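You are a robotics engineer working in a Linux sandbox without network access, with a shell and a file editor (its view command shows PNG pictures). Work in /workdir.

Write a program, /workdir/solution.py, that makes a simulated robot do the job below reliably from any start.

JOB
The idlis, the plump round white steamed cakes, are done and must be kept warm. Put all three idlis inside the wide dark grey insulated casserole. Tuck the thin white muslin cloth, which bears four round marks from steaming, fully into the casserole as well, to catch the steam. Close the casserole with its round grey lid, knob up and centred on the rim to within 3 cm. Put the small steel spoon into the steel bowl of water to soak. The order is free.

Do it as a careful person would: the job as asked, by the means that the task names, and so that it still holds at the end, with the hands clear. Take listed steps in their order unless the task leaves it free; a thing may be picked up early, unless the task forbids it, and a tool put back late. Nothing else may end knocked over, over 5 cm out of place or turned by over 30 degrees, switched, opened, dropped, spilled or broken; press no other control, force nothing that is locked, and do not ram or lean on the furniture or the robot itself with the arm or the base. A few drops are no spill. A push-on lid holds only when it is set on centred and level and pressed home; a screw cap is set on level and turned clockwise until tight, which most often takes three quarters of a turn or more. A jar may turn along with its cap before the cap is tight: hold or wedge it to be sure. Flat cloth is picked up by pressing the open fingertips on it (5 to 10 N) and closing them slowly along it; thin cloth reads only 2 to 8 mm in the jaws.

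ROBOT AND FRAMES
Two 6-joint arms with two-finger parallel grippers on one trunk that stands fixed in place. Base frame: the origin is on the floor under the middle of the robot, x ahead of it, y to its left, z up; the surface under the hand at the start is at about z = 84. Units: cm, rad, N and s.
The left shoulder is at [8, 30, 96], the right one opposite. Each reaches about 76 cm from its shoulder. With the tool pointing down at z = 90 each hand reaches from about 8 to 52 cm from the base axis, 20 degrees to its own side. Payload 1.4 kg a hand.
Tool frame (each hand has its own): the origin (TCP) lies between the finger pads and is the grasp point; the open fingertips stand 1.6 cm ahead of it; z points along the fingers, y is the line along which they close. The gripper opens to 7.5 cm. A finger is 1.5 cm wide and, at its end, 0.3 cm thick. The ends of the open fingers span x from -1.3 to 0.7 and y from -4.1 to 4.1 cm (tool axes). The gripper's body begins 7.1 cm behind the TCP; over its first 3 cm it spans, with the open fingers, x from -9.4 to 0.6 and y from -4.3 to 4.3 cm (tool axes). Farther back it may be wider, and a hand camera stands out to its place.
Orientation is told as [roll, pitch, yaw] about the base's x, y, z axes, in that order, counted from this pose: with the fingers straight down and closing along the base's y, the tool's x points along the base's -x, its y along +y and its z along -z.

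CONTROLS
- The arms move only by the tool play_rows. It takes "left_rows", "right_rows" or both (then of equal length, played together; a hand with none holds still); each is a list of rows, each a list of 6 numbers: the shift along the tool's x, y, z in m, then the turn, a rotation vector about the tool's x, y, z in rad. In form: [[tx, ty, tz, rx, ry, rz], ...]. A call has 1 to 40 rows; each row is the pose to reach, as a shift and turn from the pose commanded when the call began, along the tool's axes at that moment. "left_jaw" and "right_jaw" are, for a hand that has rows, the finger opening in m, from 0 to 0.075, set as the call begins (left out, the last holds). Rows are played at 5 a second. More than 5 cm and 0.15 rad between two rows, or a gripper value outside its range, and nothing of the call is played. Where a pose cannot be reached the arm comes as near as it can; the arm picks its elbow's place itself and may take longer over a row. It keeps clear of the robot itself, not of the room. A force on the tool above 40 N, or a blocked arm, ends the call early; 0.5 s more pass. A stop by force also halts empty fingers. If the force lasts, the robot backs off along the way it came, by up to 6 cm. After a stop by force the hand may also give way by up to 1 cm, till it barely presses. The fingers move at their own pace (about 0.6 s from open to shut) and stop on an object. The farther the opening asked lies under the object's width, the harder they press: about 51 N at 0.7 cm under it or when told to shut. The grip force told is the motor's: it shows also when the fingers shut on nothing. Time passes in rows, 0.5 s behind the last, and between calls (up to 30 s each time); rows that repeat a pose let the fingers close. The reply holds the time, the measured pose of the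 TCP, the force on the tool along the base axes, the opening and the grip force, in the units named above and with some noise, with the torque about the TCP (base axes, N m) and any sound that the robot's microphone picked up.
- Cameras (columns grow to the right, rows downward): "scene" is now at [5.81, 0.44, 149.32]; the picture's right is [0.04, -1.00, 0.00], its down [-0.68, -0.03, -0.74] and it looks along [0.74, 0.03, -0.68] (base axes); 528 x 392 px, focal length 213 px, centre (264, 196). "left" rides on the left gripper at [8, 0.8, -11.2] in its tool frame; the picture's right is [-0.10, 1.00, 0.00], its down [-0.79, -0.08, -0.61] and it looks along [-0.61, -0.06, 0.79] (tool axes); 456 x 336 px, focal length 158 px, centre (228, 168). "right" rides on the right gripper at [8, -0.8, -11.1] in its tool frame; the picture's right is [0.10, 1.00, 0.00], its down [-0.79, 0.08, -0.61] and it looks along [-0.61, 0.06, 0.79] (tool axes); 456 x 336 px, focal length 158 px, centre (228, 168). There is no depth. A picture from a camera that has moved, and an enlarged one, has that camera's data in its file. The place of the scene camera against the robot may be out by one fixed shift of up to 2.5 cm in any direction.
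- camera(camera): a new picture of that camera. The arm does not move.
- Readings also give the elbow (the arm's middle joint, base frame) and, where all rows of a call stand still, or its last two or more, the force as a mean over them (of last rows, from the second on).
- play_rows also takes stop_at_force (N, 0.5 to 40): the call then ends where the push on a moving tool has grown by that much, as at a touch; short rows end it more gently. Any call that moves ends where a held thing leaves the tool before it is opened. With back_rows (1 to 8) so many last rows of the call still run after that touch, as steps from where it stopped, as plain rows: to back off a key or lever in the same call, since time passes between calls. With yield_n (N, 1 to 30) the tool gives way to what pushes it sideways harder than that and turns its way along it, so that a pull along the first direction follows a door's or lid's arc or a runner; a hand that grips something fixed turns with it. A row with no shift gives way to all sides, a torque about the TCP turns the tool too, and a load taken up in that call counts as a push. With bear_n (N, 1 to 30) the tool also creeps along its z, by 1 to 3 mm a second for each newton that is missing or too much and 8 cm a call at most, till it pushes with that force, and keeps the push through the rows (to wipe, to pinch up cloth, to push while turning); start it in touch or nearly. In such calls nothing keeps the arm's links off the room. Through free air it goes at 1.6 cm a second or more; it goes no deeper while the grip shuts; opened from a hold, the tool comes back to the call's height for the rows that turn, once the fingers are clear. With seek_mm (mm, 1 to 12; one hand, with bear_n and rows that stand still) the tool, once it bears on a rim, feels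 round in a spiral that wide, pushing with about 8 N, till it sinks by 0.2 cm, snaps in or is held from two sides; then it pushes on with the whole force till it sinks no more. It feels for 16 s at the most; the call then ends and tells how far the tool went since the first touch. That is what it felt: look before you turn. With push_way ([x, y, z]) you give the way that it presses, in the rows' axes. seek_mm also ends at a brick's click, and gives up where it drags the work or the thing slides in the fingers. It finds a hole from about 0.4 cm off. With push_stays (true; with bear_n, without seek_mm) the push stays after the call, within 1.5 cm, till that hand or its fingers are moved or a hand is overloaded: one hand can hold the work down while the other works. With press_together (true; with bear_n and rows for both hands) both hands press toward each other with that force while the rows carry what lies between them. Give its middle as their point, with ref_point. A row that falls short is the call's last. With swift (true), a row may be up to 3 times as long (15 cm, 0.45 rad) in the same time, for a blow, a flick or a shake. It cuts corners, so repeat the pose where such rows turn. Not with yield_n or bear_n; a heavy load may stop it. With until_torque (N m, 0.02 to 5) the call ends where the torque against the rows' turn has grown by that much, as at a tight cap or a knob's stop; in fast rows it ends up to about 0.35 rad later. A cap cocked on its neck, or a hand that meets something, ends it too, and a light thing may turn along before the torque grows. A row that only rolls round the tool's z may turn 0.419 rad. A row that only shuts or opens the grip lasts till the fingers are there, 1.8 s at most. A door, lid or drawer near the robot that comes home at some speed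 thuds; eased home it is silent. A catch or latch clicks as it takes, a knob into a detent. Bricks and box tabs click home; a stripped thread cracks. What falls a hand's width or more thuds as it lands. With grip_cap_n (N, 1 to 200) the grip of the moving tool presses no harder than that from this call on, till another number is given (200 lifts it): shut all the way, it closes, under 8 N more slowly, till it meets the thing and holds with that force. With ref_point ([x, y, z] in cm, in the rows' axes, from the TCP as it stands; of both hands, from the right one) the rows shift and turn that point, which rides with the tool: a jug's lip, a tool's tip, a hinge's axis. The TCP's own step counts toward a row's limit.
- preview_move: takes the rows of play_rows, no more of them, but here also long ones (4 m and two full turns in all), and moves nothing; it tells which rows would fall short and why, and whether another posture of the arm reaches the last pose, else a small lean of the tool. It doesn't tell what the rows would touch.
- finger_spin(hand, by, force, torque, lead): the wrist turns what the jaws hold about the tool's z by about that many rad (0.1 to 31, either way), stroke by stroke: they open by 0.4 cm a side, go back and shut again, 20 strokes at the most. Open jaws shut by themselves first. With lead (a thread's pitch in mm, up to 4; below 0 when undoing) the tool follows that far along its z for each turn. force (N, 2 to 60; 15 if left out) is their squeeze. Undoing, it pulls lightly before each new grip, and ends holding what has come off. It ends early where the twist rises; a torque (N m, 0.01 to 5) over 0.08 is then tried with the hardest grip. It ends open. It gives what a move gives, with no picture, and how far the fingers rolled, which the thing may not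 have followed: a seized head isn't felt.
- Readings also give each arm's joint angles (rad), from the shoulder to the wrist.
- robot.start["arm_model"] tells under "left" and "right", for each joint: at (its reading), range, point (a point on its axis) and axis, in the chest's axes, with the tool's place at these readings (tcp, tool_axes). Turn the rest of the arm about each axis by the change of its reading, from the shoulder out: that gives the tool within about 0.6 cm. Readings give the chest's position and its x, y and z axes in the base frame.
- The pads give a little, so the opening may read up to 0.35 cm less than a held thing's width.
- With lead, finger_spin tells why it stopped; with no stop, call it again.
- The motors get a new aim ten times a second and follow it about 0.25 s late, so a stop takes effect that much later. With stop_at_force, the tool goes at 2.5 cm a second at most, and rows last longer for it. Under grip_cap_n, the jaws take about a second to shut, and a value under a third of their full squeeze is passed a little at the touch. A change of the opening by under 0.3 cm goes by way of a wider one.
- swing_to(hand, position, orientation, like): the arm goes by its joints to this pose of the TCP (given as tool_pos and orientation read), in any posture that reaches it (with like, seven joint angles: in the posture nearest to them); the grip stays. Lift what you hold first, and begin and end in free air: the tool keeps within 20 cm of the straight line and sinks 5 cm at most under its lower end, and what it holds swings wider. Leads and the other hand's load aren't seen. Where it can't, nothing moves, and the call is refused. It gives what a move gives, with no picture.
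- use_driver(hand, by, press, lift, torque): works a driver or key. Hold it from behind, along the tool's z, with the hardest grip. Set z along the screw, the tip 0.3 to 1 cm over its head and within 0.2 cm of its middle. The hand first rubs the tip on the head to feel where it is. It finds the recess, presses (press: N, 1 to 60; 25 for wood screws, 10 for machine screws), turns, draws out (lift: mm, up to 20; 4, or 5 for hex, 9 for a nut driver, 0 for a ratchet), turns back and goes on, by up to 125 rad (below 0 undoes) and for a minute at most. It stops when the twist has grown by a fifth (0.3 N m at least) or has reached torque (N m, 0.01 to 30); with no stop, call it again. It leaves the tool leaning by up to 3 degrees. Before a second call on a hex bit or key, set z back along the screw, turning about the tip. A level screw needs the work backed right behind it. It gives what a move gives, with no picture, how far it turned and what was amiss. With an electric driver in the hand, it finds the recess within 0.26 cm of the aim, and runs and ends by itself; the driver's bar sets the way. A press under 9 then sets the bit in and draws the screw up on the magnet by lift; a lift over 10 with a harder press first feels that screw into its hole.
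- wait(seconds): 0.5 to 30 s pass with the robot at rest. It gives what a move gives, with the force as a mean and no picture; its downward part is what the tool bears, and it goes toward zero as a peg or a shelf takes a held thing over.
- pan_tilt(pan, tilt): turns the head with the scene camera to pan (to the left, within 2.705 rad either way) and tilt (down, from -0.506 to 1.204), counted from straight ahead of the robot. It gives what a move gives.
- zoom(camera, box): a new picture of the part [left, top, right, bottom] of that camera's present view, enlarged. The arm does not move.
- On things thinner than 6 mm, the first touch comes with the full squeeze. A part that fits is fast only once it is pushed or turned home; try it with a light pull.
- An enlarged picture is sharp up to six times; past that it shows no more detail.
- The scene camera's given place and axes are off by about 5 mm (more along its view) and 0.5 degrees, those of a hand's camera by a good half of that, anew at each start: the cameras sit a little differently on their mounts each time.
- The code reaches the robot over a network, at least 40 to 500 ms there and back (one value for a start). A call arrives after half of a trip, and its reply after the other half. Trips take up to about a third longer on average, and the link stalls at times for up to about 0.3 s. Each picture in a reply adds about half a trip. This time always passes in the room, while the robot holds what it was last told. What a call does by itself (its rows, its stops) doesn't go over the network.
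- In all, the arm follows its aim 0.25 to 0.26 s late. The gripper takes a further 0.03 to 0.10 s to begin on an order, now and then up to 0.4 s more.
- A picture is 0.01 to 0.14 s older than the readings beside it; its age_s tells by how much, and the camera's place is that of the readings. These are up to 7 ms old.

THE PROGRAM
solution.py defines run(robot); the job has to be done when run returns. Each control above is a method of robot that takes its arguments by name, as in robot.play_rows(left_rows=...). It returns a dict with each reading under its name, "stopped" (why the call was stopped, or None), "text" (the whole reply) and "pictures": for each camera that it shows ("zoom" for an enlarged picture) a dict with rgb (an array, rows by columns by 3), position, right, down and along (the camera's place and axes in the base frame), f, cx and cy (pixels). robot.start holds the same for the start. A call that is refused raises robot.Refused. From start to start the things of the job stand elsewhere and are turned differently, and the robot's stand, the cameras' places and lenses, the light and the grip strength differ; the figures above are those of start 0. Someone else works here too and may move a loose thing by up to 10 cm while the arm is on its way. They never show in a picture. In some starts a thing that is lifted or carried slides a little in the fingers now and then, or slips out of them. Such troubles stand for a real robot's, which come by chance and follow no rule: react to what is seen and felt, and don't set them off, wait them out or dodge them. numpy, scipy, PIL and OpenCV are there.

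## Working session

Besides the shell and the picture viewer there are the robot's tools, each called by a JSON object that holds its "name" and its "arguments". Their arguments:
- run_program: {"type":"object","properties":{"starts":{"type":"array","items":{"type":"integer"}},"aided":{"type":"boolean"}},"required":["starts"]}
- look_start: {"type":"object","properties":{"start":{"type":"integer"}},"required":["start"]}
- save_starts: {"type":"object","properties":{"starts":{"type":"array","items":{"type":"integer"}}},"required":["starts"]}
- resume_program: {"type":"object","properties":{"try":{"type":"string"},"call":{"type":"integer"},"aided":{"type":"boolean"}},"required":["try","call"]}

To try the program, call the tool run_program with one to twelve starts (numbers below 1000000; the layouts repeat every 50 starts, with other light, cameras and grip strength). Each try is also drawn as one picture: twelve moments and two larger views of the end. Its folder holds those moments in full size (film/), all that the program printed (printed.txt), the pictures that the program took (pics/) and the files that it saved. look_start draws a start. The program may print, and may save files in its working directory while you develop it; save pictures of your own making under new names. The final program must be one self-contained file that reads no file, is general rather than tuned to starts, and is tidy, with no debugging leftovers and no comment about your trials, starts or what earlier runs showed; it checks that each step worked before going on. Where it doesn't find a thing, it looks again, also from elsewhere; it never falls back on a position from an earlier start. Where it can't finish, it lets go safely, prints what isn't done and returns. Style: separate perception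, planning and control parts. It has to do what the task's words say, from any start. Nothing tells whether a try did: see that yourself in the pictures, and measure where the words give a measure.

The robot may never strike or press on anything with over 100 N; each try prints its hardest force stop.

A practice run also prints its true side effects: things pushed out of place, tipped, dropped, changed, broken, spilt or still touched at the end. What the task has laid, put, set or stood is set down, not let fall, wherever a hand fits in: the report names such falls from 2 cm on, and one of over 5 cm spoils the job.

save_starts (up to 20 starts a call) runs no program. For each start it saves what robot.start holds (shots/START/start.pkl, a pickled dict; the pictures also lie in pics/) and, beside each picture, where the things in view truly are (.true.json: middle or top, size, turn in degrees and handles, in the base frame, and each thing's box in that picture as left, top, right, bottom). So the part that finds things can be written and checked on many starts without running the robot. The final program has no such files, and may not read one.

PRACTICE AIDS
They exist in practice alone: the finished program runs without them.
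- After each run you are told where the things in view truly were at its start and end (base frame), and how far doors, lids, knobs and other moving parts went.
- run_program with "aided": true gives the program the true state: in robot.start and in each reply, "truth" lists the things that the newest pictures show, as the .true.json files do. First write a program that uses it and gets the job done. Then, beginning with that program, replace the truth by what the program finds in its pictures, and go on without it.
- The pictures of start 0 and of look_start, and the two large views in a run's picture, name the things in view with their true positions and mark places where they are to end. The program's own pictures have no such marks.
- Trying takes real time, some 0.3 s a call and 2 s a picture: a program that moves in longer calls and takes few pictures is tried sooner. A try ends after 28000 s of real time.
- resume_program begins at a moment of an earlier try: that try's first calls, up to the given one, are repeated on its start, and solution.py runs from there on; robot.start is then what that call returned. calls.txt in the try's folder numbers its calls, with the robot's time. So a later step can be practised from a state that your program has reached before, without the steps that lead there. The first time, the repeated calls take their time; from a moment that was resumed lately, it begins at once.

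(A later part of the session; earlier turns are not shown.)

```bash
cd /workdir; sed -n 700,1130p solution.py
```

```text
        self.idlis, self.stowed, self.clutter, self.sights = [], [], [], []

    def solids(self):
        """Point sets around the casserole, the lid and the bowl."""
        shapes = [(self.casserole, CASSEROLE_RADIUS + 0.3, COUNTER_Z, CASSEROLE_TOP_Z),
                  (self.bowl, BOWL_RADIUS + 0.3, COUNTER_Z, BOWL_TOP_Z),
                  (self.lid, LID_RADIUS + 0.2, self.lid_foot, self.lid_foot + 1.4),
                  (self.lid, KNOB_RADIUS + 0.5, self.lid_foot, self.lid_foot + LID_HEIGHT)]
        return [cylinder(*shape) for shape in shapes if shape[0] is not None]

    def things(self):
        """Point sets around everything that is known to cover the counter."""
        things = self.solids() + [cylinder(idli.centre, IDLI_RADIUS + 0.6, COUNTER_Z, COUNTER_Z + 2) for idli in self.idlis]
        return things + [at_height(patch, COUNTER_Z + 0.3) for patch in [self.cloth] + self.clutter if patch is not None]

    def update(self, sights):
        """Finds things anew in sights that run from the left of the counter to its right."""
        self.sights = sights
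        known, found = self.casserole, search(find_casserole, sights[::-1])
        self.casserole = first(found, known)
        self.find_lid(sights[::-1])
        if self.lid_foot == CASSEROLE_SEAT_Z and known is not None and self.casserole_stands(self.head_sight(known), known):
            self.casserole = known  # the lid's edge is easily taken for the rim
        elif found is not None:
            self.casserole_view = self.head_sight(found)
        self.bowl = first(search(find_bowl, sights), self.bowl)
        self.find_cloth(self.uncovered(self.solids()))
        self.idlis = []
        seen = [(apart(idli.centre, middle), idli) for view, middle in self.uncovered(self.things())
                for idli in find_idlis(view, middle, SIGHT_SPAN)]
        for _, idli in sorted(seen, key=lambda pair: pair[0]):
            if all(apart(idli.centre, other.centre) > 4 for other in self.idlis):
                self.idlis.append(idli)

    def head_sight(self, place):
        return facing(self.sights[:len(SECTORS)], place)

    def casserole_stands(self, view, place):
        return foot_unchanged(view, self.casserole_view, place)

    def uncovered(self, things):
        return [(view.without(things), middle) for view, middle in self.sights]

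    def find_spoon(self):
        """Looks for the spoon on the left hand's side of the counter."""
        self.spoon = search(find_spoon, [sight for sight in self.uncovered(self.things()) if sight[1][1] > -15])

    def find_lid(self, sights):
        """Looks for the lid on the counter and then on the casserole. Unseen, it stays where it was."""
        vessel = [] if self.casserole is None else [cylinder(self.casserole, CASSEROLE_RADIUS, COUNTER_Z, CASSEROLE_TOP_Z)]
        lid, foot = search(find_knob, [(view.without(vessel), middle) for view, middle in sights]), COUNTER_Z
        if lid is None and vessel:
            foot = CASSEROLE_SEAT_Z
            lid = find_knob(facing(sights, self.casserole), self.casserole, 10.0, foot, 1.6)
        self.lid_seen = lid is not None
        if self.lid_seen:
            self.lid, self.lid_foot = lid, foot

    def closed(self, tolerance):
        return self.lid_seen and self.lid_foot == CASSEROLE_SEAT_Z and apart(self.lid, self.casserole) < tolerance

    def casserole_mouth(self):
        return Mouth(self.head_sight(self.casserole), self.casserole, CASSEROLE_INNER, CASSEROLE_RADIUS, CASSEROLE_TOP_Z)

    def bowl_mouth(self):
        return Mouth(self.head_sight(self.bowl), self.bowl, BOWL_RADIUS - 0.6, BOWL_RADIUS, BOWL_TOP_Z)

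    def find_cloth(self, sights):
        """The cloth is the likeliest pale patch; the others at the first look are the kitchen's steelware."""
        patches = [patch for view, middle in sights for patch in pale_patches(view, middle, SIGHT_SPAN)
                   if not self.is_clutter(view, patch[0])]
        self.cloth, self.cloth_on_lid = None, False
        if not patches:
            return
        likeliest = place_of(max(patches, key=lambda patch: patch[1])[0])
        self.cloth = max((points for points, _ in patches if apart(place_of(points), likeliest) < 10), key=len)
        if self.first_look is None:
            self.first_look = sights[:len(SECTORS)], likeliest
            self.clutter = [points for points, _ in patches if apart(place_of(points), likeliest) >= 10]

    def is_clutter(self, view, patch):
        """Whether a pale patch was there, apart from the cloth, at the first look."""
        if self.first_look is None:
            return False
        (sights, cloth), place = self.first_look, place_of(patch)
        if any(apart(place, place_of(other)) < 8 for other in self.clutter):
            return True
        return apart(place, cloth) > 20 and looks_the_same(view, facing(sights, place), patch)

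    def patches_on_lid(self, view):
        casserole = cylinder(self.casserole, CASSEROLE_RADIUS + 0.3, COUNTER_Z, CASSEROLE_TOP_Z)
        return pale_patches(view.without([casserole]), self.lid, LID_RADIUS + 7.0, 0.3, self.lid)

    def find_cloth_on_lid(self):
        """Looks for a cloth that has come to lie on the lid."""
        if self.lid is not None and self.lid_foot == COUNTER_Z:
            patches = [points for view, _ in self.sights for points, _ in self.patches_on_lid(view)]
            self.cloth, self.cloth_on_lid = max(patches, key=len, default=None), bool(patches)

    def spot_idli(self, view, idli):
        """The spot methods update a thing from a close picture and tell how far it has moved, or None if unseen."""
        others = [other for other in self.idlis if other is not idli]
        seen = [found for found in find_idlis(view.without(self.solids()), idli.centre, 13.0)
                if all(apart(found.centre, other.centre) > 3.5 for other in others)]
        if not seen:
            return None
        found = min(seen, key=lambda f: apart(f.centre, idli.centre))
        moved = apart(found.centre, idli.centre)
        earlier = idli.outline + (found.centre - idli.centre) * (moved > 1.5)
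        hidden = apart(earlier[:, None], found.outline).min(1) > 1.3
        idli.centre, idli.outline = found.centre, np.r_[found.outline, earlier[hidden]]
        return moved

    def spot_casserole(self, view):
        """This one takes a head picture."""
        if self.casserole_stands(view, self.casserole):
            return 0.0
        moved = self.spot("casserole", find_casserole(view, self.casserole, 13.0, 0.4))
        if moved is not None:
            self.casserole_view = view
        return moved

    def spot_spoon(self, view):
        """A turn counts as a move. A faint match, as in glare, only confirms the spoon where it was."""
        view, before = view.without(self.things()), self.spoon
        moved = self.spot("spoon", find_spoon(view, before.centre, 12.0))
        if moved is None:
            return None if find_spoon(view, before.centre, 1.0, 0.5) is None else 0.0
        return moved + 8 * np.linalg.norm(direction(self.spoon.heading) - direction(before.heading))

    def spot_lid(self, view, noise=0.0):
        return self.spot("lid", find_knob(view, self.lid, 12.0, self.lid_foot, 1.4), noise)

    def spot_cloth(self, view):
        """From close by only a part of the cloth shows, so it counts as moved only if that lies outside its outline."""
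        if self.cloth_on_lid:
            patches = self.patches_on_lid(view)
        else:
            patches = pale_patches(view.without(self.solids()), place_of(self.cloth), 16.0, 0.2)
        if not patches:
            middle = view.sample(at_height(self.cloth[None, ::20], COUNTER_Z))
            return 0.0 if self.cloth_on_lid or middle[1].any() and np.median(middle[0][middle[1]]) > 110 else None
        seen = max((points for points, _ in patches), key=len)
        stray = np.mean(depth_within(self.cloth, seen) < -1.5)
        return self.spot("cloth", seen) if stray > 0.08 else 0.0

    def spot(self, name, found, noise=0.0):
        if found is None:
            return None
        moved = apart(place_of(found), place_of(getattr(self, name)))
        if moved < noise:
            return 0.0
        setattr(self, name, found)
        return moved


# --------------------------------------------------------------------------- planning

def tool_axes(heading, tilt, roll=0.0, swing=0.0):
    """Fingers leaning by tilt toward heading and by swing to its left, then rolled about their own line."""
    heading, tilt, roll, swing = np.broadcast_arrays(heading, tilt, roll, swing)
    lean = rotation(np.multiply.outer(-tilt, [0.0, 1.0, 0.0])) @ rotation(np.multiply.outer(swing, [1.0, 0.0, 0.0]))
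    return turn_z(heading) @ lean @ turn_z(roll) @ TOOL_DOWN


def wrist_angles(heading, axes):
    """Tilt, roll and swing of tool axes: the inverse of tool_axes."""
    local = turn_z(-np.asarray(heading)) @ axes @ TOOL_DOWN
    tilt = np.arctan2(-local[..., 0, 2], local[..., 2, 2])
    swing = np.arcsin(np.clip(-local[..., 1, 2], -1, 1))
    return tilt, np.arctan2(local[..., 1, 0], local[..., 1, 1]), swing


def transform(position, axes, points):
    """Tool points in the base frame, for one pose or an array of poses."""
    return np.asarray(position)[..., None, :] + np.asarray(points) @ np.swapaxes(axes, -1, -2)


def combinations(*ranges):
    return [grid.ravel() for grid in np.meshgrid(*ranges, indexing="ij")]


class Reach:
    """What one arm can reach, and how its true pose differs from the pose that its motors tell."""

    def __init__(self, start, side):
        model = start["arm_model"][side]
        points = np.array(model["point"]) + start["chest position"]
        tool = np.array(model["tool_axes"]).T
        at, self.limits = np.array(model["at"]), np.array(model["range"])
        self.base = points[0][:2]
        self.shoulder = np.array([apart(points[1], self.base), points[1][2]])
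        wrist = points[6] + tool[:, 2] * ((points[5] - points[6]) @ tool[:, 2])
        self.wrist = tool.T @ (wrist - model["tcp"] - start["chest position"])
        links = np.array([points[3] - points[1], points[4] - points[3], wrist - points[4]])
        self.upper, self.fore, self.link = np.linalg.norm(links, axis=1)
        rise = np.arctan2(links[:, 2], links[:, :2] @ unit(wrist[:2] - self.base))
        self.shoulder_zero, self.pitch_zero = at[1] + rise[0], at[4] - rise[1] + rise[2]
        self.offset, self.lean = np.zeros(3), np.eye(3)

    def heading(self, position):
        d = np.asarray(position)[..., :2] - self.base
        return np.arctan2(d[..., 1], d[..., 0])

    def radius(self, position):
        return apart(position, self.base)

    def place(self, heading, radius, z):
        return at_height(self.base + np.asarray(radius)[..., None] * direction(heading), z)

    def learn(self, told, true):
        frame = turn_z(self.heading(told[0]))
        self.offset, self.lean = true[0] - told[0], frame.T @ true[1] @ told[1].T @ frame

    def to_true(self, position, axes):
        frame = turn_z(self.heading(position))
        return position + self.offset, frame @ self.lean @ np.swapaxes(frame, -1, -2) @ axes

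    def to_told(self, position, axes):
        frame = turn_z(self.heading(position - self.offset))
        return position - self.offset, frame @ self.lean.T @ np.swapaxes(frame, -1, -2) @ axes

    def slack(self, position, axes):
        """How far the joint nearest to a stop is from it at a true pose; below 0 the pose is out of reach."""
        position, axes = self.to_told(position, axes)
        wrist = position + axes @ self.wrist
        tilt, roll, swing = wrist_angles(self.heading(wrist), axes)
        out = self.radius(wrist) - self.link * np.sin(tilt) - self.shoulder[0]
        up = wrist[..., 2] + self.link * np.cos(tilt) - self.shoulder[1]
        span = np.hypot(out, up)
        bend = np.arccos(np.clip((span ** 2 - self.upper ** 2 - self.fore ** 2) / (2 * self.upper * self.fore), -1, 1))
        upper = np.arctan2(up, out) + np.arctan2(self.fore * np.sin(bend), self.upper + self.fore * np.cos(bend))
        pitch = self.pitch_zero + upper - bend - tilt + np.pi / 2
        return np.min([0.12 * (self.upper + self.fore - 0.25 - span), 2.5 - bend, 1.3 - np.abs(swing),
                       self.shoulder_zero - upper - self.limits[1][0], self.limits[4][1] - np.abs(pitch),
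                       self.limits[6][1] - np.abs(roll)], axis=0)

    def least_tilt(self, position, tilt=0.0, roll=0.0, swing=0.0, slack=0.06):
        """For each position, the least tilt from the given one upward at which it is within reach."""
        position = np.atleast_2d(position)
        tilts = np.broadcast_to(tilt, len(position))[:, None] + np.radians(np.arange(0, 76, 2.0))
        parts = [np.repeat(np.broadcast_to(v, len(position)), tilts.shape[1]) for v in (self.heading(position), roll, swing)]
        axes = tool_axes(parts[0], tilts.ravel(), parts[1], parts[2])
        room = np.minimum(self.slack(np.repeat(position, tilts.shape[1], axis=0), axes), slack).reshape(tilts.shape)
        return tilts[np.arange(len(position)), room.argmax(1)]

    def eased(self, position, axes, slack=0.06):
        """The pose with its fingers tilted outward just enough to be within reach."""
        if self.slack(position, axes) >= slack:
            return position, axes
        tilt, roll, swing = wrist_angles(self.heading(position), axes)
        return position, tool_axes(self.heading(position), self.least_tilt(position, tilt, roll, swing, slack)[0], roll, swing)

    def upright(self, position, tilt=0.0, roll=0.0, slack=0.12):
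        """The pose at this position with the fingers as steep as they can be."""
        position = np.asarray(position, float)
        return position, tool_axes(self.heading(position), self.least_tilt(position, tilt, roll, 0.0, slack)[0], roll)


def hand_spheres(opening):
    """Spheres (x, y, z, radius in tool axes) that cover the hand. The first TIPS of them are the fingertips."""
    half = opening / 2
    finger = [(-0.3, 0.15, 1.1, 0.5), (-0.4, 0.2, 0.0, 0.7), (-0.3, 0.5, -1.6, 0.9), (-2.2, 0.4, -1.6, 0.8),
              (-0.4, 1.0, -3.2, 1.1), (-4.0, 0.8, -3.2, 1.0), (-0.5, 1.3, -5.0, 1.2), (-3.2, 1.3, -5.0, 1.2),
              (-6.0, 1.3, -5.0, 1.2), (-8.6, 1.3, -5.0, 1.2), (-0.5, 1.3, -6.6, 1.2), (-8.4, 1.3, -6.6, 1.2)]
    spheres = [(x, side * (half + y), z, r) for x, y, z, r in finger for side in (-1, 1)]
    spheres += [(x, y, -8.3, 1.7) for x in (-7.8, -4.4, -1.0) for y in (-2.8, 0.0, 2.8)]
    spheres += [(-4.4, 0, -12.0, 3.4), (-4.4, 0, -16.6, 4.6), (-4.4, 0, -24.0, 5.0)]
    spheres += [(1.0, 0, -12.0, 0.9), (3.0, 0, -12.0, 0.9), (5.0, 0, -12.0, 0.9), (6.5, 0, -12.0, 0.9), (8.5, 0, -12.0, 1.8)]
    return np.array(spheres, float)


TIPS = 4
CAMERA_PLACE = np.array([8.0, 0.0, -11.1])
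TIP_CORNERS = np.array([[-1.0, 0.0, 1.6], [0.65, 0.0, 1.6]])


def lowest_tip(axes, opening):
    """How far below the TCP the lowest corner of the fingertips is."""
    corners = np.r_[TIP_CORNERS + [0, opening / 2 + 0.2, 0], TIP_CORNERS - [0, opening / 2 + 0.2, 0]]
    return -(axes[..., 2, :] @ corners.T).min(-1)


class Obstacles:
    """The counter and upright tubes standing on it: (centre, inner radius, outer radius, top)."""

    def __init__(self, tubes):
        self.tubes = tubes

    def distance(self, points, counter=True):
        nearest = points[..., 2] - COUNTER_Z if counter else np.full(points.shape[:-1], np.inf)
        for centre, inner, outer, top in self.tubes:
            radial = apart(points, centre)
            across = np.maximum(inner - radial, radial - outer) if inner > 0 else radial - outer
            above = points[..., 2] - top
            outside = np.hypot(np.maximum(across, 0), np.maximum(above, 0))
            nearest = np.minimum(nearest, outside + np.minimum(np.maximum(across, above), 0))
        return nearest

    def clearance(self, position, axes, spheres):
        return (self.distance(transform(position, axes, spheres[:, :3])) - spheres[:, 3]).min(-1)

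    def working_clearance(self, position, axes, opening):
        """Like clearance for the bare hand, but the fingertips may touch what they stand on."""
        spheres = hand_spheres(opening)
        walls = Obstacles([tube for tube in self.tubes if tube[3] > CASSEROLE_FLOOR_Z])
        tips = walls.distance(transform(position, axes, spheres[:TIPS, :3]), counter=False) - spheres[:TIPS, 3]
        return np.minimum(tips.min(-1), self.clearance(position, axes, spheres[TIPS:]))


def obstacles_in(scene, without=None):
    """The scene's obstacles, leaving out one idli, the "lid" or just its "knob" or "dome"."""
    tubes = [(idli.centre, 0, apart(idli.outline, idli.centre).max(), COUNTER_Z + 2 * IDLI_HALF_HEIGHT)
             for idli in scene.idlis if idli is not without]
    if scene.casserole is not None:
        tubes += [(scene.casserole, CASSEROLE_INNER, CASSEROLE_RADIUS, CASSEROLE_TOP_Z),
                  (scene.casserole, 0, CASSEROLE_RADIUS, CASSEROLE_FLOOR_Z)]
        tubes += [(scene.casserole + spot, 0, IDLI_RADIUS - 0.6, CASSEROLE_FLOOR_Z + 2 * IDLI_HALF_HEIGHT)
                  for spot in scene.stowed]
    if scene.lid is not None and without not in ("lid", "dome"):
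        tubes += [(scene.lid, 0, LID_RADIUS, scene.lid_foot + 1.8), (scene.lid, 0, 9.0, scene.lid_foot + 3.2)]
    if scene.lid is not None and without not in ("lid", "knob"):
        tubes.append((scene.lid, 0, KNOB_RADIUS, scene.lid_foot + LID_HEIGHT))
    if scene.bowl is not None:
        tubes += [(scene.bowl, BOWL_FLOOR_RADIUS + 0.2, BOWL_RADIUS, COUNTER_Z + 2.5),
                  (scene.bowl, BOWL_RADIUS - 1.0, BOWL_RADIUS + 0.1, BOWL_TOP_Z)]
    return Obstacles(tubes)


def sweep(reach, start, goal, height=0.0, pull=0.0):
    """A path that rises to a height, swings about the shoulder, drawn in by pull, and sinks to the goal.

    On the way the fingers tilt outward as far as reach demands.
    """
    ends = np.array([start[0], goal[0]])
    headings, radii = reach.heading(ends), reach.radius(ends)
    angles = np.array([wrist_angles(h, pose[1]) for h, pose in zip(headings, (start, goal))])
    rises = np.maximum(height - ends[:, 2], 0.0)
    count = int(max(np.linalg.norm(ends[1] - ends[0]) / 1.5, np.abs(angles[1] - angles[0]).max() / 0.06, 2)) + 1
    up, down = (np.linspace(0, 1, int(rise) + 2)[:-1] for rise in rises)
    share = np.r_[np.zeros(len(up)), np.linspace(0, 1, count), np.ones(len(down))]
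    tops = ends[:, 2] + rises
    z = np.r_[ends[0, 2] + up * rises[0], np.linspace(*tops, count), ends[1, 2] + down[::-1] * rises[1]]
    heading = headings[0] + share * (headings[1] - headings[0])
    positions = reach.place(heading, radii[0] + share * (radii[1] - radii[0]) - pull * np.sin(np.pi * share), z)
    tilt, roll, swing = (angles[0] + share[:, None] * (angles[1] - angles[0])).T
    extra = reach.least_tilt(positions, tilt, roll, swing, 0.04) - tilt
    extra = ndimage.uniform_filter1d(ndimage.maximum_filter1d(extra, 3, mode="nearest"), 3, mode="nearest")
    extra[[0, -1]] = 0.0
    return positions, tool_axes(heading, tilt + extra, roll, swing)


def plan_path(reach, obstacles, start, goal, spheres, margin=2.0, lowest=0.0):
    """A sweep from start to goal that keeps the spheres off the obstacles and is no higher than it need be."""
    ends = [obstacles.clearance(*pose, spheres) for pose in (start, goal)]
    floor = max(start[0][2], goal[0][2], lowest)
    wide = abs(reach.heading(start[0]) - reach.heading(goal[0])) > 1.1
    inward = 0.35 * wide * abs(reach.radius(start[0]) - reach.radius(goal[0]))
    detours = sorted((0.06 * (extra + pull), extra, pull)
                     for extra in (0, 2, 4, 6, 8, 10, 12, 15, 18, 22) for pull in (0, 6, 12))
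    best_cost, best = np.inf, None
    for cost, extra, pull in detours:
        if cost >= best_cost:
            break
        positions, axes = sweep(reach, start, goal, floor + extra, inward + pull)
        wanted = np.minimum.reduce([np.full(len(positions), margin)] + [
            end + 0.12 * np.linalg.norm(positions - pose[0], axis=1) - 0.3 for end, pose in zip(ends, (start, goal))])
        lack = shortfall(obstacles.clearance(positions, axes, spheres), wanted).max()
        lack += 20 * shortfall(reach.slack(positions, axes)[1:-1], 0.0).max()
        if lack < 0.7 * margin and cost + lack < best_cost:
            best_cost, best = cost + lack, (positions, axes)
    if best is None:
        raise Trouble("there is no free path for the hand")
    return best


def shortfall(value, wanted):
    return np.maximum(wanted - value, 0.0)


def cheapest(cost, usable, what):
    if not usable.any():
        raise Unreachable(f"the hand finds no way to {what}")
    return np.where(usable, cost, np.inf).argmin()


IDLI_HOVER, IDLI_GRIP = 3.4, 2.4


def idli_pinch(idli, axes):
    """TCP positions at which open fingers with these axes stand evenly on either side of an idli, and its width there."""
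    across = unit(axes[..., :2, 1])
    spread = (idli.outline - idli.centre) @ np.swapaxes(np.atleast_2d(across), -1, -2)
    low, high = spread.min(0).reshape(across.shape[:-1]), spread.max(0).reshape(across.shape[:-1])
    z = COUNTER_Z + 0.3 + lowest_tip(axes, JAW_OPEN)
    depth = (COUNTER_Z + IDLI_HALF_HEIGHT - z + 0.45 * axes[..., 2, 0]) / axes[..., 2, 2]
    pad = -0.45 * axes[..., :2, 0] + depth[..., None] * axes[..., :2, 2]
    return at_height(idli.centre + across * ((low + high) / 2)[..., None] - pad, z), high - low


def hidden_share(casserole, cameras, points):
    """For each camera place, the share of points on the counter that the casserole hides."""
    rim_level = np.minimum((CASSEROLE_TOP_Z - COUNTER_Z) / (cameras[:, 2] - COUNTER_Z), 1.0)
    steps = rim_level[:, None, None, None] * np.linspace(0, 1, 6)[:, None]
    lines = points[None, :, None] + steps * (cameras[:, None, None, :2] - points[None, :, None])
    return (apart(lines, casserole).min(-1) < CASSEROLE_RADIUS).mean(-1)


def plan_idli_grasp(reach, scene, idli):
    """A grasp across the narrow side of an idli, from which the hand's camera sees it and the counter around it."""
    obstacles = obstacles_in(scene, idli)
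    heading, tilt = combinations(np.radians(np.arange(0, 360, 5)), np.radians(np.arange(-20, 46, 2.5)))
    axes = tool_axes(heading, tilt)
    positions, width = idli_pinch(idli, axes)
    slack = np.minimum(reach.slack(positions, axes), reach.slack(positions + IDLI_HOVER * UP, axes))
    room = np.minimum.reduce([obstacles.working_clearance(positions + lift * UP, axes, JAW_OPEN) for lift in (0, 2, 4)])
    roll = wrist_angles(reach.heading(positions), axes)[1]
    cost = (4 * shortfall(7.0, width) + 6 * shortfall(7.3, width) + 2 * tilt ** 2 + 0.25 * np.abs(roll)
            + 6 * shortfall(slack, 0.15) + 1.5 * shortfall(room, 1.5) ** 2)
    ring = direction(np.linspace(0, 2 * np.pi, 12, endpoint=False))
    cameras = positions + IDLI_HOVER * UP + axes @ CAMERA_PLACE
    for radius, weight in ((IDLI_RADIUS + 1.0, 3.0), (10.0, 2.0)):
        cost += weight * hidden_share(scene.casserole, cameras, idli.centre + radius * ring)
    best = cheapest(cost, (slack > 0.01) & (room > 0.2), "grasp an idli")
    return positions[best], axes[best]


@dataclass
class Held:
    """A flat thing in the fingers: its middle and its upward normal in tool axes."""
    middle: np.ndarray
```

```bash
cd /workdir; sed -n 1130,1560p solution.py
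```

```text
    middle: np.ndarray
    normal: np.ndarray

    def disc(self, radius, thickness):
        first = unit(np.cross(self.normal, [0.0, 1.0, 0.0]))
        ring = direction(np.linspace(0, 2 * np.pi, 16, endpoint=False)) @ np.array([first, np.cross(self.normal, first)])
        return np.c_[self.middle + (radius - thickness) * ring, np.full(16, thickness)]


def idli_setdown(reach, obstacles, held, spots, floor_z, spot_costs):
    """The best pose that sets the held idli down on one of the spots."""
    index, turn, tilt, swing = combinations(np.arange(len(spots)), np.radians(np.arange(-110, 111, 10)),
                                            np.radians(np.arange(-5, 36, 5)), np.radians([-10, 0, 10]))
    axes = tool_axes(reach.heading(spots[index]), tilt, turn, swing)
    slope = np.arccos(np.clip(axes[:, 2] @ held.normal, -1, 1))
    lift = np.hypot(IDLI_HALF_HEIGHT * np.cos(slope), IDLI_RADIUS * np.sin(slope))
    positions = at_height(spots[index], floor_z + lift) - axes @ held.middle
    positions[:, 2] = np.maximum(positions[:, 2], floor_z + 0.2 + lowest_tip(axes, JAW_OPEN))
    slack = reach.slack(positions, axes)
    keep = (slack > 0.02) & (slope < 0.8)
    index, axes, slope, positions, slack = (v[keep] for v in (index, axes, slope, positions, slack))
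    room = np.minimum.reduce([obstacles.working_clearance(positions + rise * UP, axes, JAW_OPEN) for rise in (0, 3)])
    cost = spot_costs[index] + 3 * slope ** 2 + 6 * shortfall(slack, 0.12) + 2 * shortfall(room, 1.6) ** 2
    best = cheapest(cost, room > 0.3, "set an idli down")
    return positions[best], axes[best]


def plan_idli_stowing(reach, scene, held):
    """A pose that sets the held idli on the casserole's floor and leaves room for the remaining ones."""
    bearing, out = combinations(np.radians(np.arange(0, 360, 15)), [1.5, 3.5, 5.0, 6.5])
    spots = scene.casserole + out[:, None] * direction(bearing + reach.heading(scene.casserole))
    cost = np.zeros(len(spots))
    for other in scene.stowed:
        cost += 0.6 * shortfall(apart(spots, scene.casserole + other), 8.8) ** 2
    remaining = IDLI_COUNT - 1 - len(scene.stowed)
    if remaining > 0:
        cost += 0.3 * shortfall(out, 5.0)
        cost += 0.03 * remaining * np.abs(reach.radius(spots) - reach.radius(scene.casserole) - 2.0)
    return idli_setdown(reach, obstacles_in(scene), held, spots, CASSEROLE_FLOOR_Z, cost)


def plan_idli_handover(reach, other_reach, scene, held):
    """A pose that sets the held idli on a free part of the counter near the other arm."""
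    spots = np.c_[tuple(combinations(np.arange(46.0, 57.0, 2.5), np.arange(-12.0, 16.0, 2.5)))]
    obstacles = obstacles_in(scene)
    free = obstacles.distance(at_height(spots, COUNTER_Z + 0.5), counter=False)
    if scene.spoon is not None:
        spine = scene.spoon.centre + np.outer(SPOON_STATIONS, direction(scene.spoon.heading))
        free = np.minimum(free, apart(spots[:, None], spine).min(1))
    cost = 0.3 * shortfall(free, 8.0) ** 2 + 0.15 * shortfall(50.0, other_reach.radius(spots)) + 50 * (free < IDLI_RADIUS + 1)
    return idli_setdown(reach, obstacles, held, spots, COUNTER_Z, cost)


CLOTH_OPENING = 6.0
LID_PROFILE = [KNOB_RADIUS, 9.0, LID_RADIUS, LID_RADIUS + 2.0], [3.1, 2.4, LID_EDGE_HEIGHT, 0.0]


def pinch_depth(cloth, position, axes):
    """How far inside the cloth's outline both open fingertips come down."""
    tips = TIP_CORNERS[1] + np.outer([-0.5, 0.5], [0.0, CLOTH_OPENING, 0.0])
    return depth_within(cloth, transform(position, axes, tips)).min(-1)


def plan_cloth_pinch(reach, scene):
    """A pose with both fingertips on the cloth, as near its middle and as steep as reach allows."""
    cloth, obstacles = scene.cloth, obstacles_in(scene, "dome" if scene.cloth_on_lid else None)
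    spots = cloth[::max(len(cloth) // 250, 1)]
    index, turn, tilt = combinations(np.arange(len(spots)), np.radians([-75, -50, -30, -15, 0, 15, 30, 50, 75]),
                                     np.radians(np.arange(0, 64, 4)))
    spots = spots[index]
    axes = tool_axes(reach.heading(spots) + turn, tilt)
    rise = np.interp(apart(spots, scene.lid), *LID_PROFILE) if scene.cloth_on_lid else 0.0
    positions = at_height(spots, COUNTER_Z + 0.1 + rise) - axes @ TIP_CORNERS[1]
    slack = np.minimum(reach.slack(positions, axes), reach.slack(positions + 2 * UP, axes))
    spots, axes, positions, slack, tilt, turn = (v[slack > 0.02] for v in (spots, axes, positions, slack, tilt, turn))
    inside = pinch_depth(cloth, positions, axes)
    room = np.minimum.reduce([obstacles.working_clearance(positions + rise * UP, axes, CLOTH_OPENING) for rise in (0, 4)])
    cost = (0.25 * apart(spots, cloth.mean(0)) + shortfall(inside, 3.0) ** 2 + 4 * tilt ** 2 + 0.3 * np.abs(turn)
            + 6 * shortfall(slack, 0.15) + 1.5 * shortfall(room, 1.5) ** 2)
    best = cheapest(cost, (room > 0.3) & (inside > -0.5), "pinch the cloth")
    return positions[best], axes[best]


RIM_OPENING = 4.0


def plan_rim_pinch(reach, casserole, bearing):
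    """A pose with both fingertips on the casserole's rim, closing along it."""
    spot = at_height(casserole + (CASSEROLE_LIP - 0.3) * direction(bearing), CASSEROLE_TOP_Z + 0.1)
    flip, tilt, swing = combinations([0.0, np.pi], np.radians(np.arange(-50, 51, 5)), np.radians(np.arange(-30, 31, 5)))
    axes = tool_axes(bearing + flip, tilt, 0.0, swing)
    positions = spot - axes @ TIP_CORNERS.mean(0)
    slack = np.minimum(reach.slack(positions, axes), reach.slack(positions + 3 * UP, axes))
    best = cheapest(tilt ** 2 + 6 * swing ** 2 + 6 * shortfall(slack, 0.1), slack > 0.01, "pinch the cloth on the rim")
    return positions[best], axes[best]


def within_reach(reach, position, steepest=1.05):
    """The upright pose at a position, or as little nearer to the shoulder as it takes to reach one."""
    heading, radii = reach.heading(position), reach.radius(position) - np.arange(0.0, 30.0)
    positions = reach.place(heading, radii, position[2])
    return reach.upright(positions[np.argmax(reach.slack(positions, tool_axes(heading, steepest)) > 0.1)], 0.3, slack=0.1)


def plan_cloth_lift(reach, pinch, aside=0.0):
    """Poses that lift the cloth clear, straight up from the pinch or from a place aside to the right of it."""
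    foot = reach.place(reach.heading(pinch) - aside / reach.radius(pinch), reach.radius(pinch), COUNTER_Z)
    return [within_reach(reach, foot + rise * UP) for rise in (10.0, 16.0, 22.0, 27.0, 32.0) if COUNTER_Z + rise > pinch[2]]


def plan_cloth_laying(reach, casserole, height):
    """Poses that let the hanging cloth down on one side of the casserole and lay it across the idlis."""
    across = direction(reach.heading(casserole) + np.pi / 2)
    way = [(2.5, height), (2.5, CASSEROLE_TOP_Z + 7.0), (-3.0, CASSEROLE_FLOOR_Z + 5.6)]
    return [reach.upright(at_height(casserole + side * across, z), 0.1, slack=0.1) for side, z in way]


KNOB_GRIP = np.array([-0.3, 0.0, 0.1])
KNOB_GRIP_HEIGHT = LID_HEIGHT - 0.35
LID_GIVE = 0.5  # how much farther out a lid hangs than it lay, as the hand gives under it


def knob_pose(centre, foot_z, axes, grip=KNOB_GRIP):
    """The pose with these axes that has the knob of a level lid at the point grip between the pads."""
    return at_height(centre, foot_z + KNOB_GRIP_HEIGHT) - axes @ grip, axes


def knob_grip(centre, foot_z, position, axes):
    """Where between the pads the knob is once the fingers have closed on it at this pose."""
    return (at_height(centre, foot_z + KNOB_GRIP_HEIGHT) - position) @ axes * [1, 0, 1]


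def plan_knob_grasp(reach, obstacles, lid, foot_z, casserole):
    """A grasp on the knob whose tilt also serves to carry the lid over the rim and set it on level."""
    turn, tilt = combinations(np.radians(np.arange(-45, 46, 15)), np.radians(np.arange(10, 68, 2)))
    positions, axes = knob_pose(lid, foot_z, tool_axes(reach.heading(lid) + turn, tilt))
    seated, seated_axes = knob_pose(casserole, CASSEROLE_SEAT_Z, tool_axes(reach.heading(casserole) + turn, tilt))
    slack = np.minimum.reduce([reach.slack(positions, axes), reach.slack(positions + 3 * UP, axes),
                               reach.slack(seated, seated_axes), reach.slack(seated + 4 * UP, seated_axes)])
    carried = reach.slack(at_height(positions, seated[:, 2] + 3), axes)
    room = obstacles.working_clearance(positions, axes, JAW_OPEN)
    cost = tilt + 0.3 * np.abs(turn) + 10 * shortfall(slack, 0.15) + 1.5 * shortfall(carried, 0.05) + shortfall(room, 1.0)
    best = cheapest(cost, (slack > 0.01) & (room > 0.0), "grasp the lid")
    return positions[best], axes[best]


def lid_spheres(position, axes, lid, foot_z):
    """Spheres in tool axes along the edge of a lid that is grasped at this pose."""
    edge = at_height(lid + (LID_RADIUS - 0.5) * direction(np.linspace(0, 2 * np.pi, 48, endpoint=False)), foot_z + 0.5)
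    return np.c_[(edge - position) @ axes, np.full(48, 0.5)]


SPOON_OPENING, SPOON_RELEASE = 3.2, 2.4


def spoon_points():
    """Points along the spoon's underside in its own axes: toward the head, across, up from the counter."""
    handle = [[s, 0.0, np.interp(s, SPOON_STATIONS, SPOON_HEIGHTS) - 0.2] for s in np.arange(-9.4, 3.5, 0.8)]
    return np.array(handle + [[6.3, 0.0, 0.0], [8.0, 0.0, 0.3], [9.45, 0.0, 0.9]] + [
        [s, side * half, 1.1] for s, half in ((4.6, 1.7), (6.2, 1.95), (8.0, 1.5)) for side in (-1, 1)])


def spoon_grasps(spoon, station, heading, lean, bank):
    """Poses that close on the handle at a station, leaning along the spoon and banked about it."""
    axes = tool_axes(heading, 0.0, 0.0, bank) @ rotation(np.multiply.outer(-lean, [0.0, 1.0, 0.0]))
    handle = at_height(spoon.centre + np.multiply.outer(station, direction(spoon.heading)),
                       COUNTER_Z + np.interp(station, SPOON_STATIONS, SPOON_HEIGHTS) - 0.1)
    z = COUNTER_Z + 0.1 + lowest_tip(axes, SPOON_OPENING)
    depth = (handle[..., 2] - z + 0.25 * axes[..., 2, 0]) / axes[..., 2, 2]
    return handle + 0.25 * axes[..., 0] - depth[..., None] * axes[..., 2], axes


def in_spoon_axes(spoon, position, axes):
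    frame = turn_z(spoon.heading)
    return (position - at_height(spoon.centre, COUNTER_Z)) @ frame, frame.T @ axes


def spoon_rests(bowl):
    """Poses of the spoon with its head at the bowl's floor and its handle over the rim, and what each costs."""
    heading, slope, bank = combinations(np.radians(np.arange(0, 360, 10)), np.radians([30, 33, 36, 40]),
                                        np.radians(np.arange(-70, 71, 10)))
    axes = (turn_z(heading) @ rotation(np.multiply.outer(slope, [0.0, 1.0, 0.0]))
            @ rotation(np.multiply.outer(bank, [1.0, 0.0, 0.0])))
    tip = axes @ [SPOON_LENGTH / 2, 0.0, 0.9]
    lowest = (axes[:, 2] @ spoon_points().T).min(1)
    origins = at_height(bowl + (BOWL_FLOOR_RADIUS - 0.9) * direction(heading) - tip[:, :2], BOWL_FLOOR_Z + 0.3 - lowest)
    return origins, axes, 0.6 * bank ** 2 + 4 * (slope - slope.min())


def spoon_setdowns(reach, obstacles, rests, grip):
    """The best pose to lay the spoon in the bowl for a grip given in spoon axes, and its cost."""
    origins, frames, cost = rests
    positions, axes = origins + frames @ grip[0], frames @ grip[1]
    slack = reach.slack(positions, axes)
    keep = slack > 0.02
    if not keep.any():
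        return None, np.inf
    positions, axes, cost, slack = (v[keep] for v in (positions, axes, cost, slack))
    spheres = hand_spheres(SPOON_RELEASE)
    room = np.minimum.reduce([obstacles.clearance(positions - back * axes[..., 2], axes, spheres) for back in (0, 2)])
    raised = reach.slack(positions + 6 * UP - 3 * axes[..., 2], axes)
    cost = cost + 8 * shortfall(slack, 0.15) + 3 * shortfall(raised, 0.05) + 1.5 * shortfall(room, 1.4) ** 2
    cost = np.where(room > 0.2, cost, np.inf)
    best = cost.argmin()
    return (positions[best], axes[best]), cost[best]


def plan_spoon_setdown(reach, obstacles, bowl, grip):
    pose, cost = spoon_setdowns(reach, obstacles, spoon_rests(bowl), grip)
    if not np.isfinite(cost):
        raise Unreachable("the hand finds no way to lay the spoon in the bowl")
    return pose


def plan_spoon_grasp(reach, obstacles, spoon, bowl):
    """Station, heading, lean and bank of a grasp from which the spoon can also be laid in the bowl."""
    station, flip, lean, bank = combinations([-3.0, -1.5, 0.0], [0.0, np.pi], np.radians(np.arange(-40, 41, 10)),
                                             np.radians(np.arange(-24, 25, 6)))
    heading = spoon.heading + flip
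    positions, axes = spoon_grasps(spoon, station, heading, lean, bank)
    slack = np.minimum(reach.slack(positions, axes), reach.slack(positions + 3 * UP, axes))
    room = obstacles.working_clearance(positions, axes, SPOON_OPENING)
    cost = 0.6 * lean ** 2 + (10 - station) * bank ** 2 + 6 * shortfall(slack, 0.15) + 1.5 * shortfall(room, 1.5) ** 2
    cost[(slack < 0.01) | (room < 0.3)] = np.inf
    rests, total = spoon_rests(bowl), np.full(len(cost), np.inf)
    for i in np.argsort(cost):
        if cost[i] < total.min():
            total[i] = cost[i] + spoon_setdowns(reach, obstacles, rests, in_spoon_axes(spoon, positions[i], axes[i]))[1]
    best = cheapest(total, np.isfinite(total), "carry the spoon to the bowl")
    return station[best], heading[best], lean[best], bank[best]


# --------------------------------------------------------------------------- control

class Head:
    """The head camera, giving enlarged pictures that are located on the counter map."""

    def __init__(self, robot, counter):
        self.robot, self.counter = robot, counter
        self.wide = View(robot.start["pictures"]["scene"])
        self.aimed_at = self.located = None
        self.shift = np.zeros(3)

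    def picture(self, centre, span):
        """A picture that is span high about a place on the counter, with the camera where it is told to be."""
        line = at_height(centre, COUNTER_Z + 2) - self.wide.position * [0.5, 0.0, 1.0]
        if self.aimed_at is None or apart(self.aimed_at, centre) > 1:
            self.robot.pan_tilt(pan=float(np.arctan2(line[1], line[0])),
                                tilt=float(np.clip(np.arctan2(-line[2], np.hypot(*line[:2])), 0.2, 1.2)))
            self.aimed_at, self.located = np.array(centre[:2]), None
        rows, columns = self.wide.rgb.shape[:2]
        share = min(span * self.wide.f / np.linalg.norm(line) / rows, 1.0)
        half = np.array([columns, rows]) * share / 2
        box = np.round(np.r_[np.array([columns, rows]) / 2 - half, np.array([columns, rows]) / 2 + half])
        view = View(self.robot.zoom(camera="scene", box=[int(v) for v in box])["pictures"]["zoom"])
        return view.nudged(np.r_[self.shift, 0, 0, 0])

    def look(self, centre, span=54.0):
        view = self.picture(centre, span)
        if self.located is None:
            self.located = self.counter.locate(view, 0.8, 0.012)
        return view if self.located is None else view.placed(self.located.position, self.located.axes)


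class Arm:
    """One arm, commanded in true poses."""

    def __init__(self, robot, side, counter):
        self.robot, self.side, self.counter = robot, side, counter
        self.reach = Reach(robot.start, side)
        self.read(robot.start)
        self.aim = self.told
        camera = View(robot.start["pictures"][side])
        self.mount = self.told[1].T @ (camera.position - self.told[0]), self.told[1].T @ camera.axes
        self.mount_shift = np.zeros(3)
        self.located_at = np.full(3, np.inf)

    def read(self, reply):
        side = self.side
        axes = Rotation.from_euler("xyz", reply[side + "_orientation"]).as_matrix() @ TOOL_DOWN
        self.told = np.array(reply[side + "_tool_pos"], float), axes
        self.opening = float(reply[side + "_width"])
        self.stopped = reply.get("stopped")
        self.fell_short = any("out of reach" in key for key in reply)

    @property
    def pose(self):
        return self.reach.to_true(*self.told)

    def play(self, positions, axes, jaw=None, **options):
        """Plays told poses as rows, and keeps track of the pose that the arm then aims at."""
        origin, frame = self.aim
        rows = np.c_[(positions - origin) @ frame / 100, rotvec(frame.T @ axes)]
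        options[self.side + "_rows"] = rows.tolist()
        if jaw is not None:
            options[self.side + "_jaw"] = float(np.clip(jaw, 0, JAW_OPEN)) / 100
        self.read(self.robot.play_rows(**options))
        self.aim = self.told if self.stopped or self.fell_short else (positions[-1], axes[-1])

    def follow(self, positions, axes, step=3.0, jaw=None, relative=False, hold=1, **options):
        """Moves smoothly through true poses. With relative, the arm's present lag behind its aim is carried along."""
        positions, axes = self.reach.to_told(np.atleast_2d(positions), np.reshape(axes, (-1, 3, 3)))
        if relative:
            positions, axes = positions + self.aim[0] - self.told[0], self.aim[1] @ self.told[1].T @ axes
        positions, axes = np.r_[[self.aim[0]], positions], np.r_[[self.aim[1]], axes]
        turns = rotvec(axes[1:] @ np.swapaxes(axes[:-1], 1, 2))
        lengths = np.maximum(np.linalg.norm(np.diff(positions, axis=0), axis=1) / step,
                             np.linalg.norm(turns, axis=1) / min(0.045 * step, 0.11))
        clock = np.r_[0, np.cumsum(lengths + 1e-6)]
        count = int(np.ceil(1.25 * clock[-1]))
        share = np.arange(1, count + 1) / count
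        index = np.interp((share - np.sin(2 * np.pi * share) * 0.035) * clock[-1], clock, np.arange(len(clock)))
        index = np.r_[index, np.repeat(index[-1], hold)]
        leg = np.minimum(index.astype(int), len(turns) - 1)
        part = (index - leg)[:, None]
        row_positions = positions[leg] + part * (positions[leg + 1] - positions[leg])
        row_axes = rotation(part * turns[leg]) @ axes[leg]
        for rows in np.array_split(np.arange(len(index)), int(np.ceil(len(index) / 38))):
            self.play(row_positions[rows], row_axes[rows], jaw, **options)
            if self.stopped or self.fell_short and np.linalg.norm(self.told[0] - row_positions[rows[-1]]) > 2.0:
                return False
            jaw = None
        return True

    def shift(self, change, step=1.5, **options):
        position, axes = self.pose
        return self.follow(position + change, axes, step, relative=True, **options)

    def line_up(self, position, across=0.15, along=0.7):
        """Makes one small horizontal correction toward a position, and tells whether none was needed.

        The shoulder sticks in short moves toward or away from it, so those are left out where they can be.
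        """
        here, axes = self.pose
        miss = (position - here) * [1, 1, 0]
        sideways = at_height(unit(axes[:2, 1]), 0.0)
        if np.linalg.norm(miss) > along:
            self.shift(miss)
        elif abs(miss @ sideways) > across:
            self.shift(sideways * (miss @ sideways))
        else:
            return True
        return False

    def glide(self, poses, step=2.0):
        """Moves through poses on direct lines, tilting the fingers where reach demands it."""
        poses = [self.reach.eased(*pose, 0.02) for pose in poses]
        legs = [sweep(self.reach, start, goal) for start, goal in zip([self.pose] + poses, poses)]
        return self.follow(*(np.concatenate([leg[part][1:] for leg in legs]) for part in (0, 1)), step)

    def sink_to(self, z, step=0.6):
        for _ in range(2):
            if abs(z - self.pose[0][2]) > 0.2:
                self.shift((z - self.pose[0][2]) * UP, step)

    def press(self, depth):
        """Aims below what the fingertips touch; the soft joints turn that into a push of a few newtons."""
        lean = self.pose[1][:, 2] * [1, 1, 0]
        self.shift(-depth * (UP + 0.5 * lean), 0.5, hold=2)

    def stand(self, rows, jaw=None, **options):
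        self.play(np.repeat([self.aim[0]], rows, 0), np.repeat([self.aim[1]], rows, 0), jaw, **options)

    def rise_free(self, height):
        """Rises into free air, where the arm rests close to its aim and so tells it again."""
        self.shift(height * UP, 1.0, hold=2)
        self.aim = self.told

    def jaws(self, opening, force=None, rows=3):
        self.stand(rows, opening, **({} if force is None else {"grip_cap_n": force}))

    def calibrate_camera(self):
        """Finds the camera's true place on the hand from the open fingertips, seen against the floor."""
        view = View(self.robot.zoom(camera=self.side, box=[152, 100, 304, 212])["pictures"]["zoom"])
        shift = mount_shift(view.placed(*self.mount))
        if shift is not None:
            self.mount_shift = shift
        return shift is not None

    def look(self):
        """A picture from the hand, with its true camera. Updates what is known of the hand's true pose."""
        view = View(self.robot.camera(camera=self.side)["pictures"][self.side])
        told_axes = view.axes @ self.mount[1].T
        told = view.position - told_axes @ self.mount[0], told_axes
        place = self.mount[0] + self.mount_shift
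        on_hand = view.placed(place, self.mount[1])
        for part in hand_outline(self.opening):
            on_hand.hide(part)
        position, axes = self.reach.to_true(*told)
        view = view.placed(position + axes @ place, axes @ self.mount[1])
        located = self.counter.locate(view, doubt=min(0.25 + np.linalg.norm(told[0] - self.located_at) / 60, 1.0))
        if located is None:
            return view
        axes, self.located_at = located.axes @ self.mount[1].T, told[0]
        self.reach.learn(told, (located.position - axes @ place, axes))
        return located


# --------------------------------------------------------------------------- the job

@dataclass
class Load:
    """What a hand holds: the least opening that tells it is there, and how to put it back."""
    name: str
    least: float
    taken_at: tuple
    spheres: np.ndarray = None


class Job:
    def __init__(self, robot):
        self.counter, self.scene = CounterMap(), Scene()
        self.head = Head(robot, self.counter)
        self.left, self.right = (Arm(robot, side, self.counter) for side in ("left", "right"))
        self.load, self.unconfirmed = None, []

    # ---- moving

    def check_load(self, arm):
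        if self.load is not None and arm.opening < self.load.least:
            name, self.load = self.load.name, None
            raise Trouble(f"the {name} is not in the fingers")

    def move(self, arm, motion):
        """Runs a motion, which tells whether it got through. One stopped by a load's slide is taken up again."""
        for _ in range(4):
            done = motion()
            if not done and self.load is not None:
                slid = "left the tool" in str(arm.stopped)
                arm.jaws(0.0, rows=2)
                self.check_load(arm)
```

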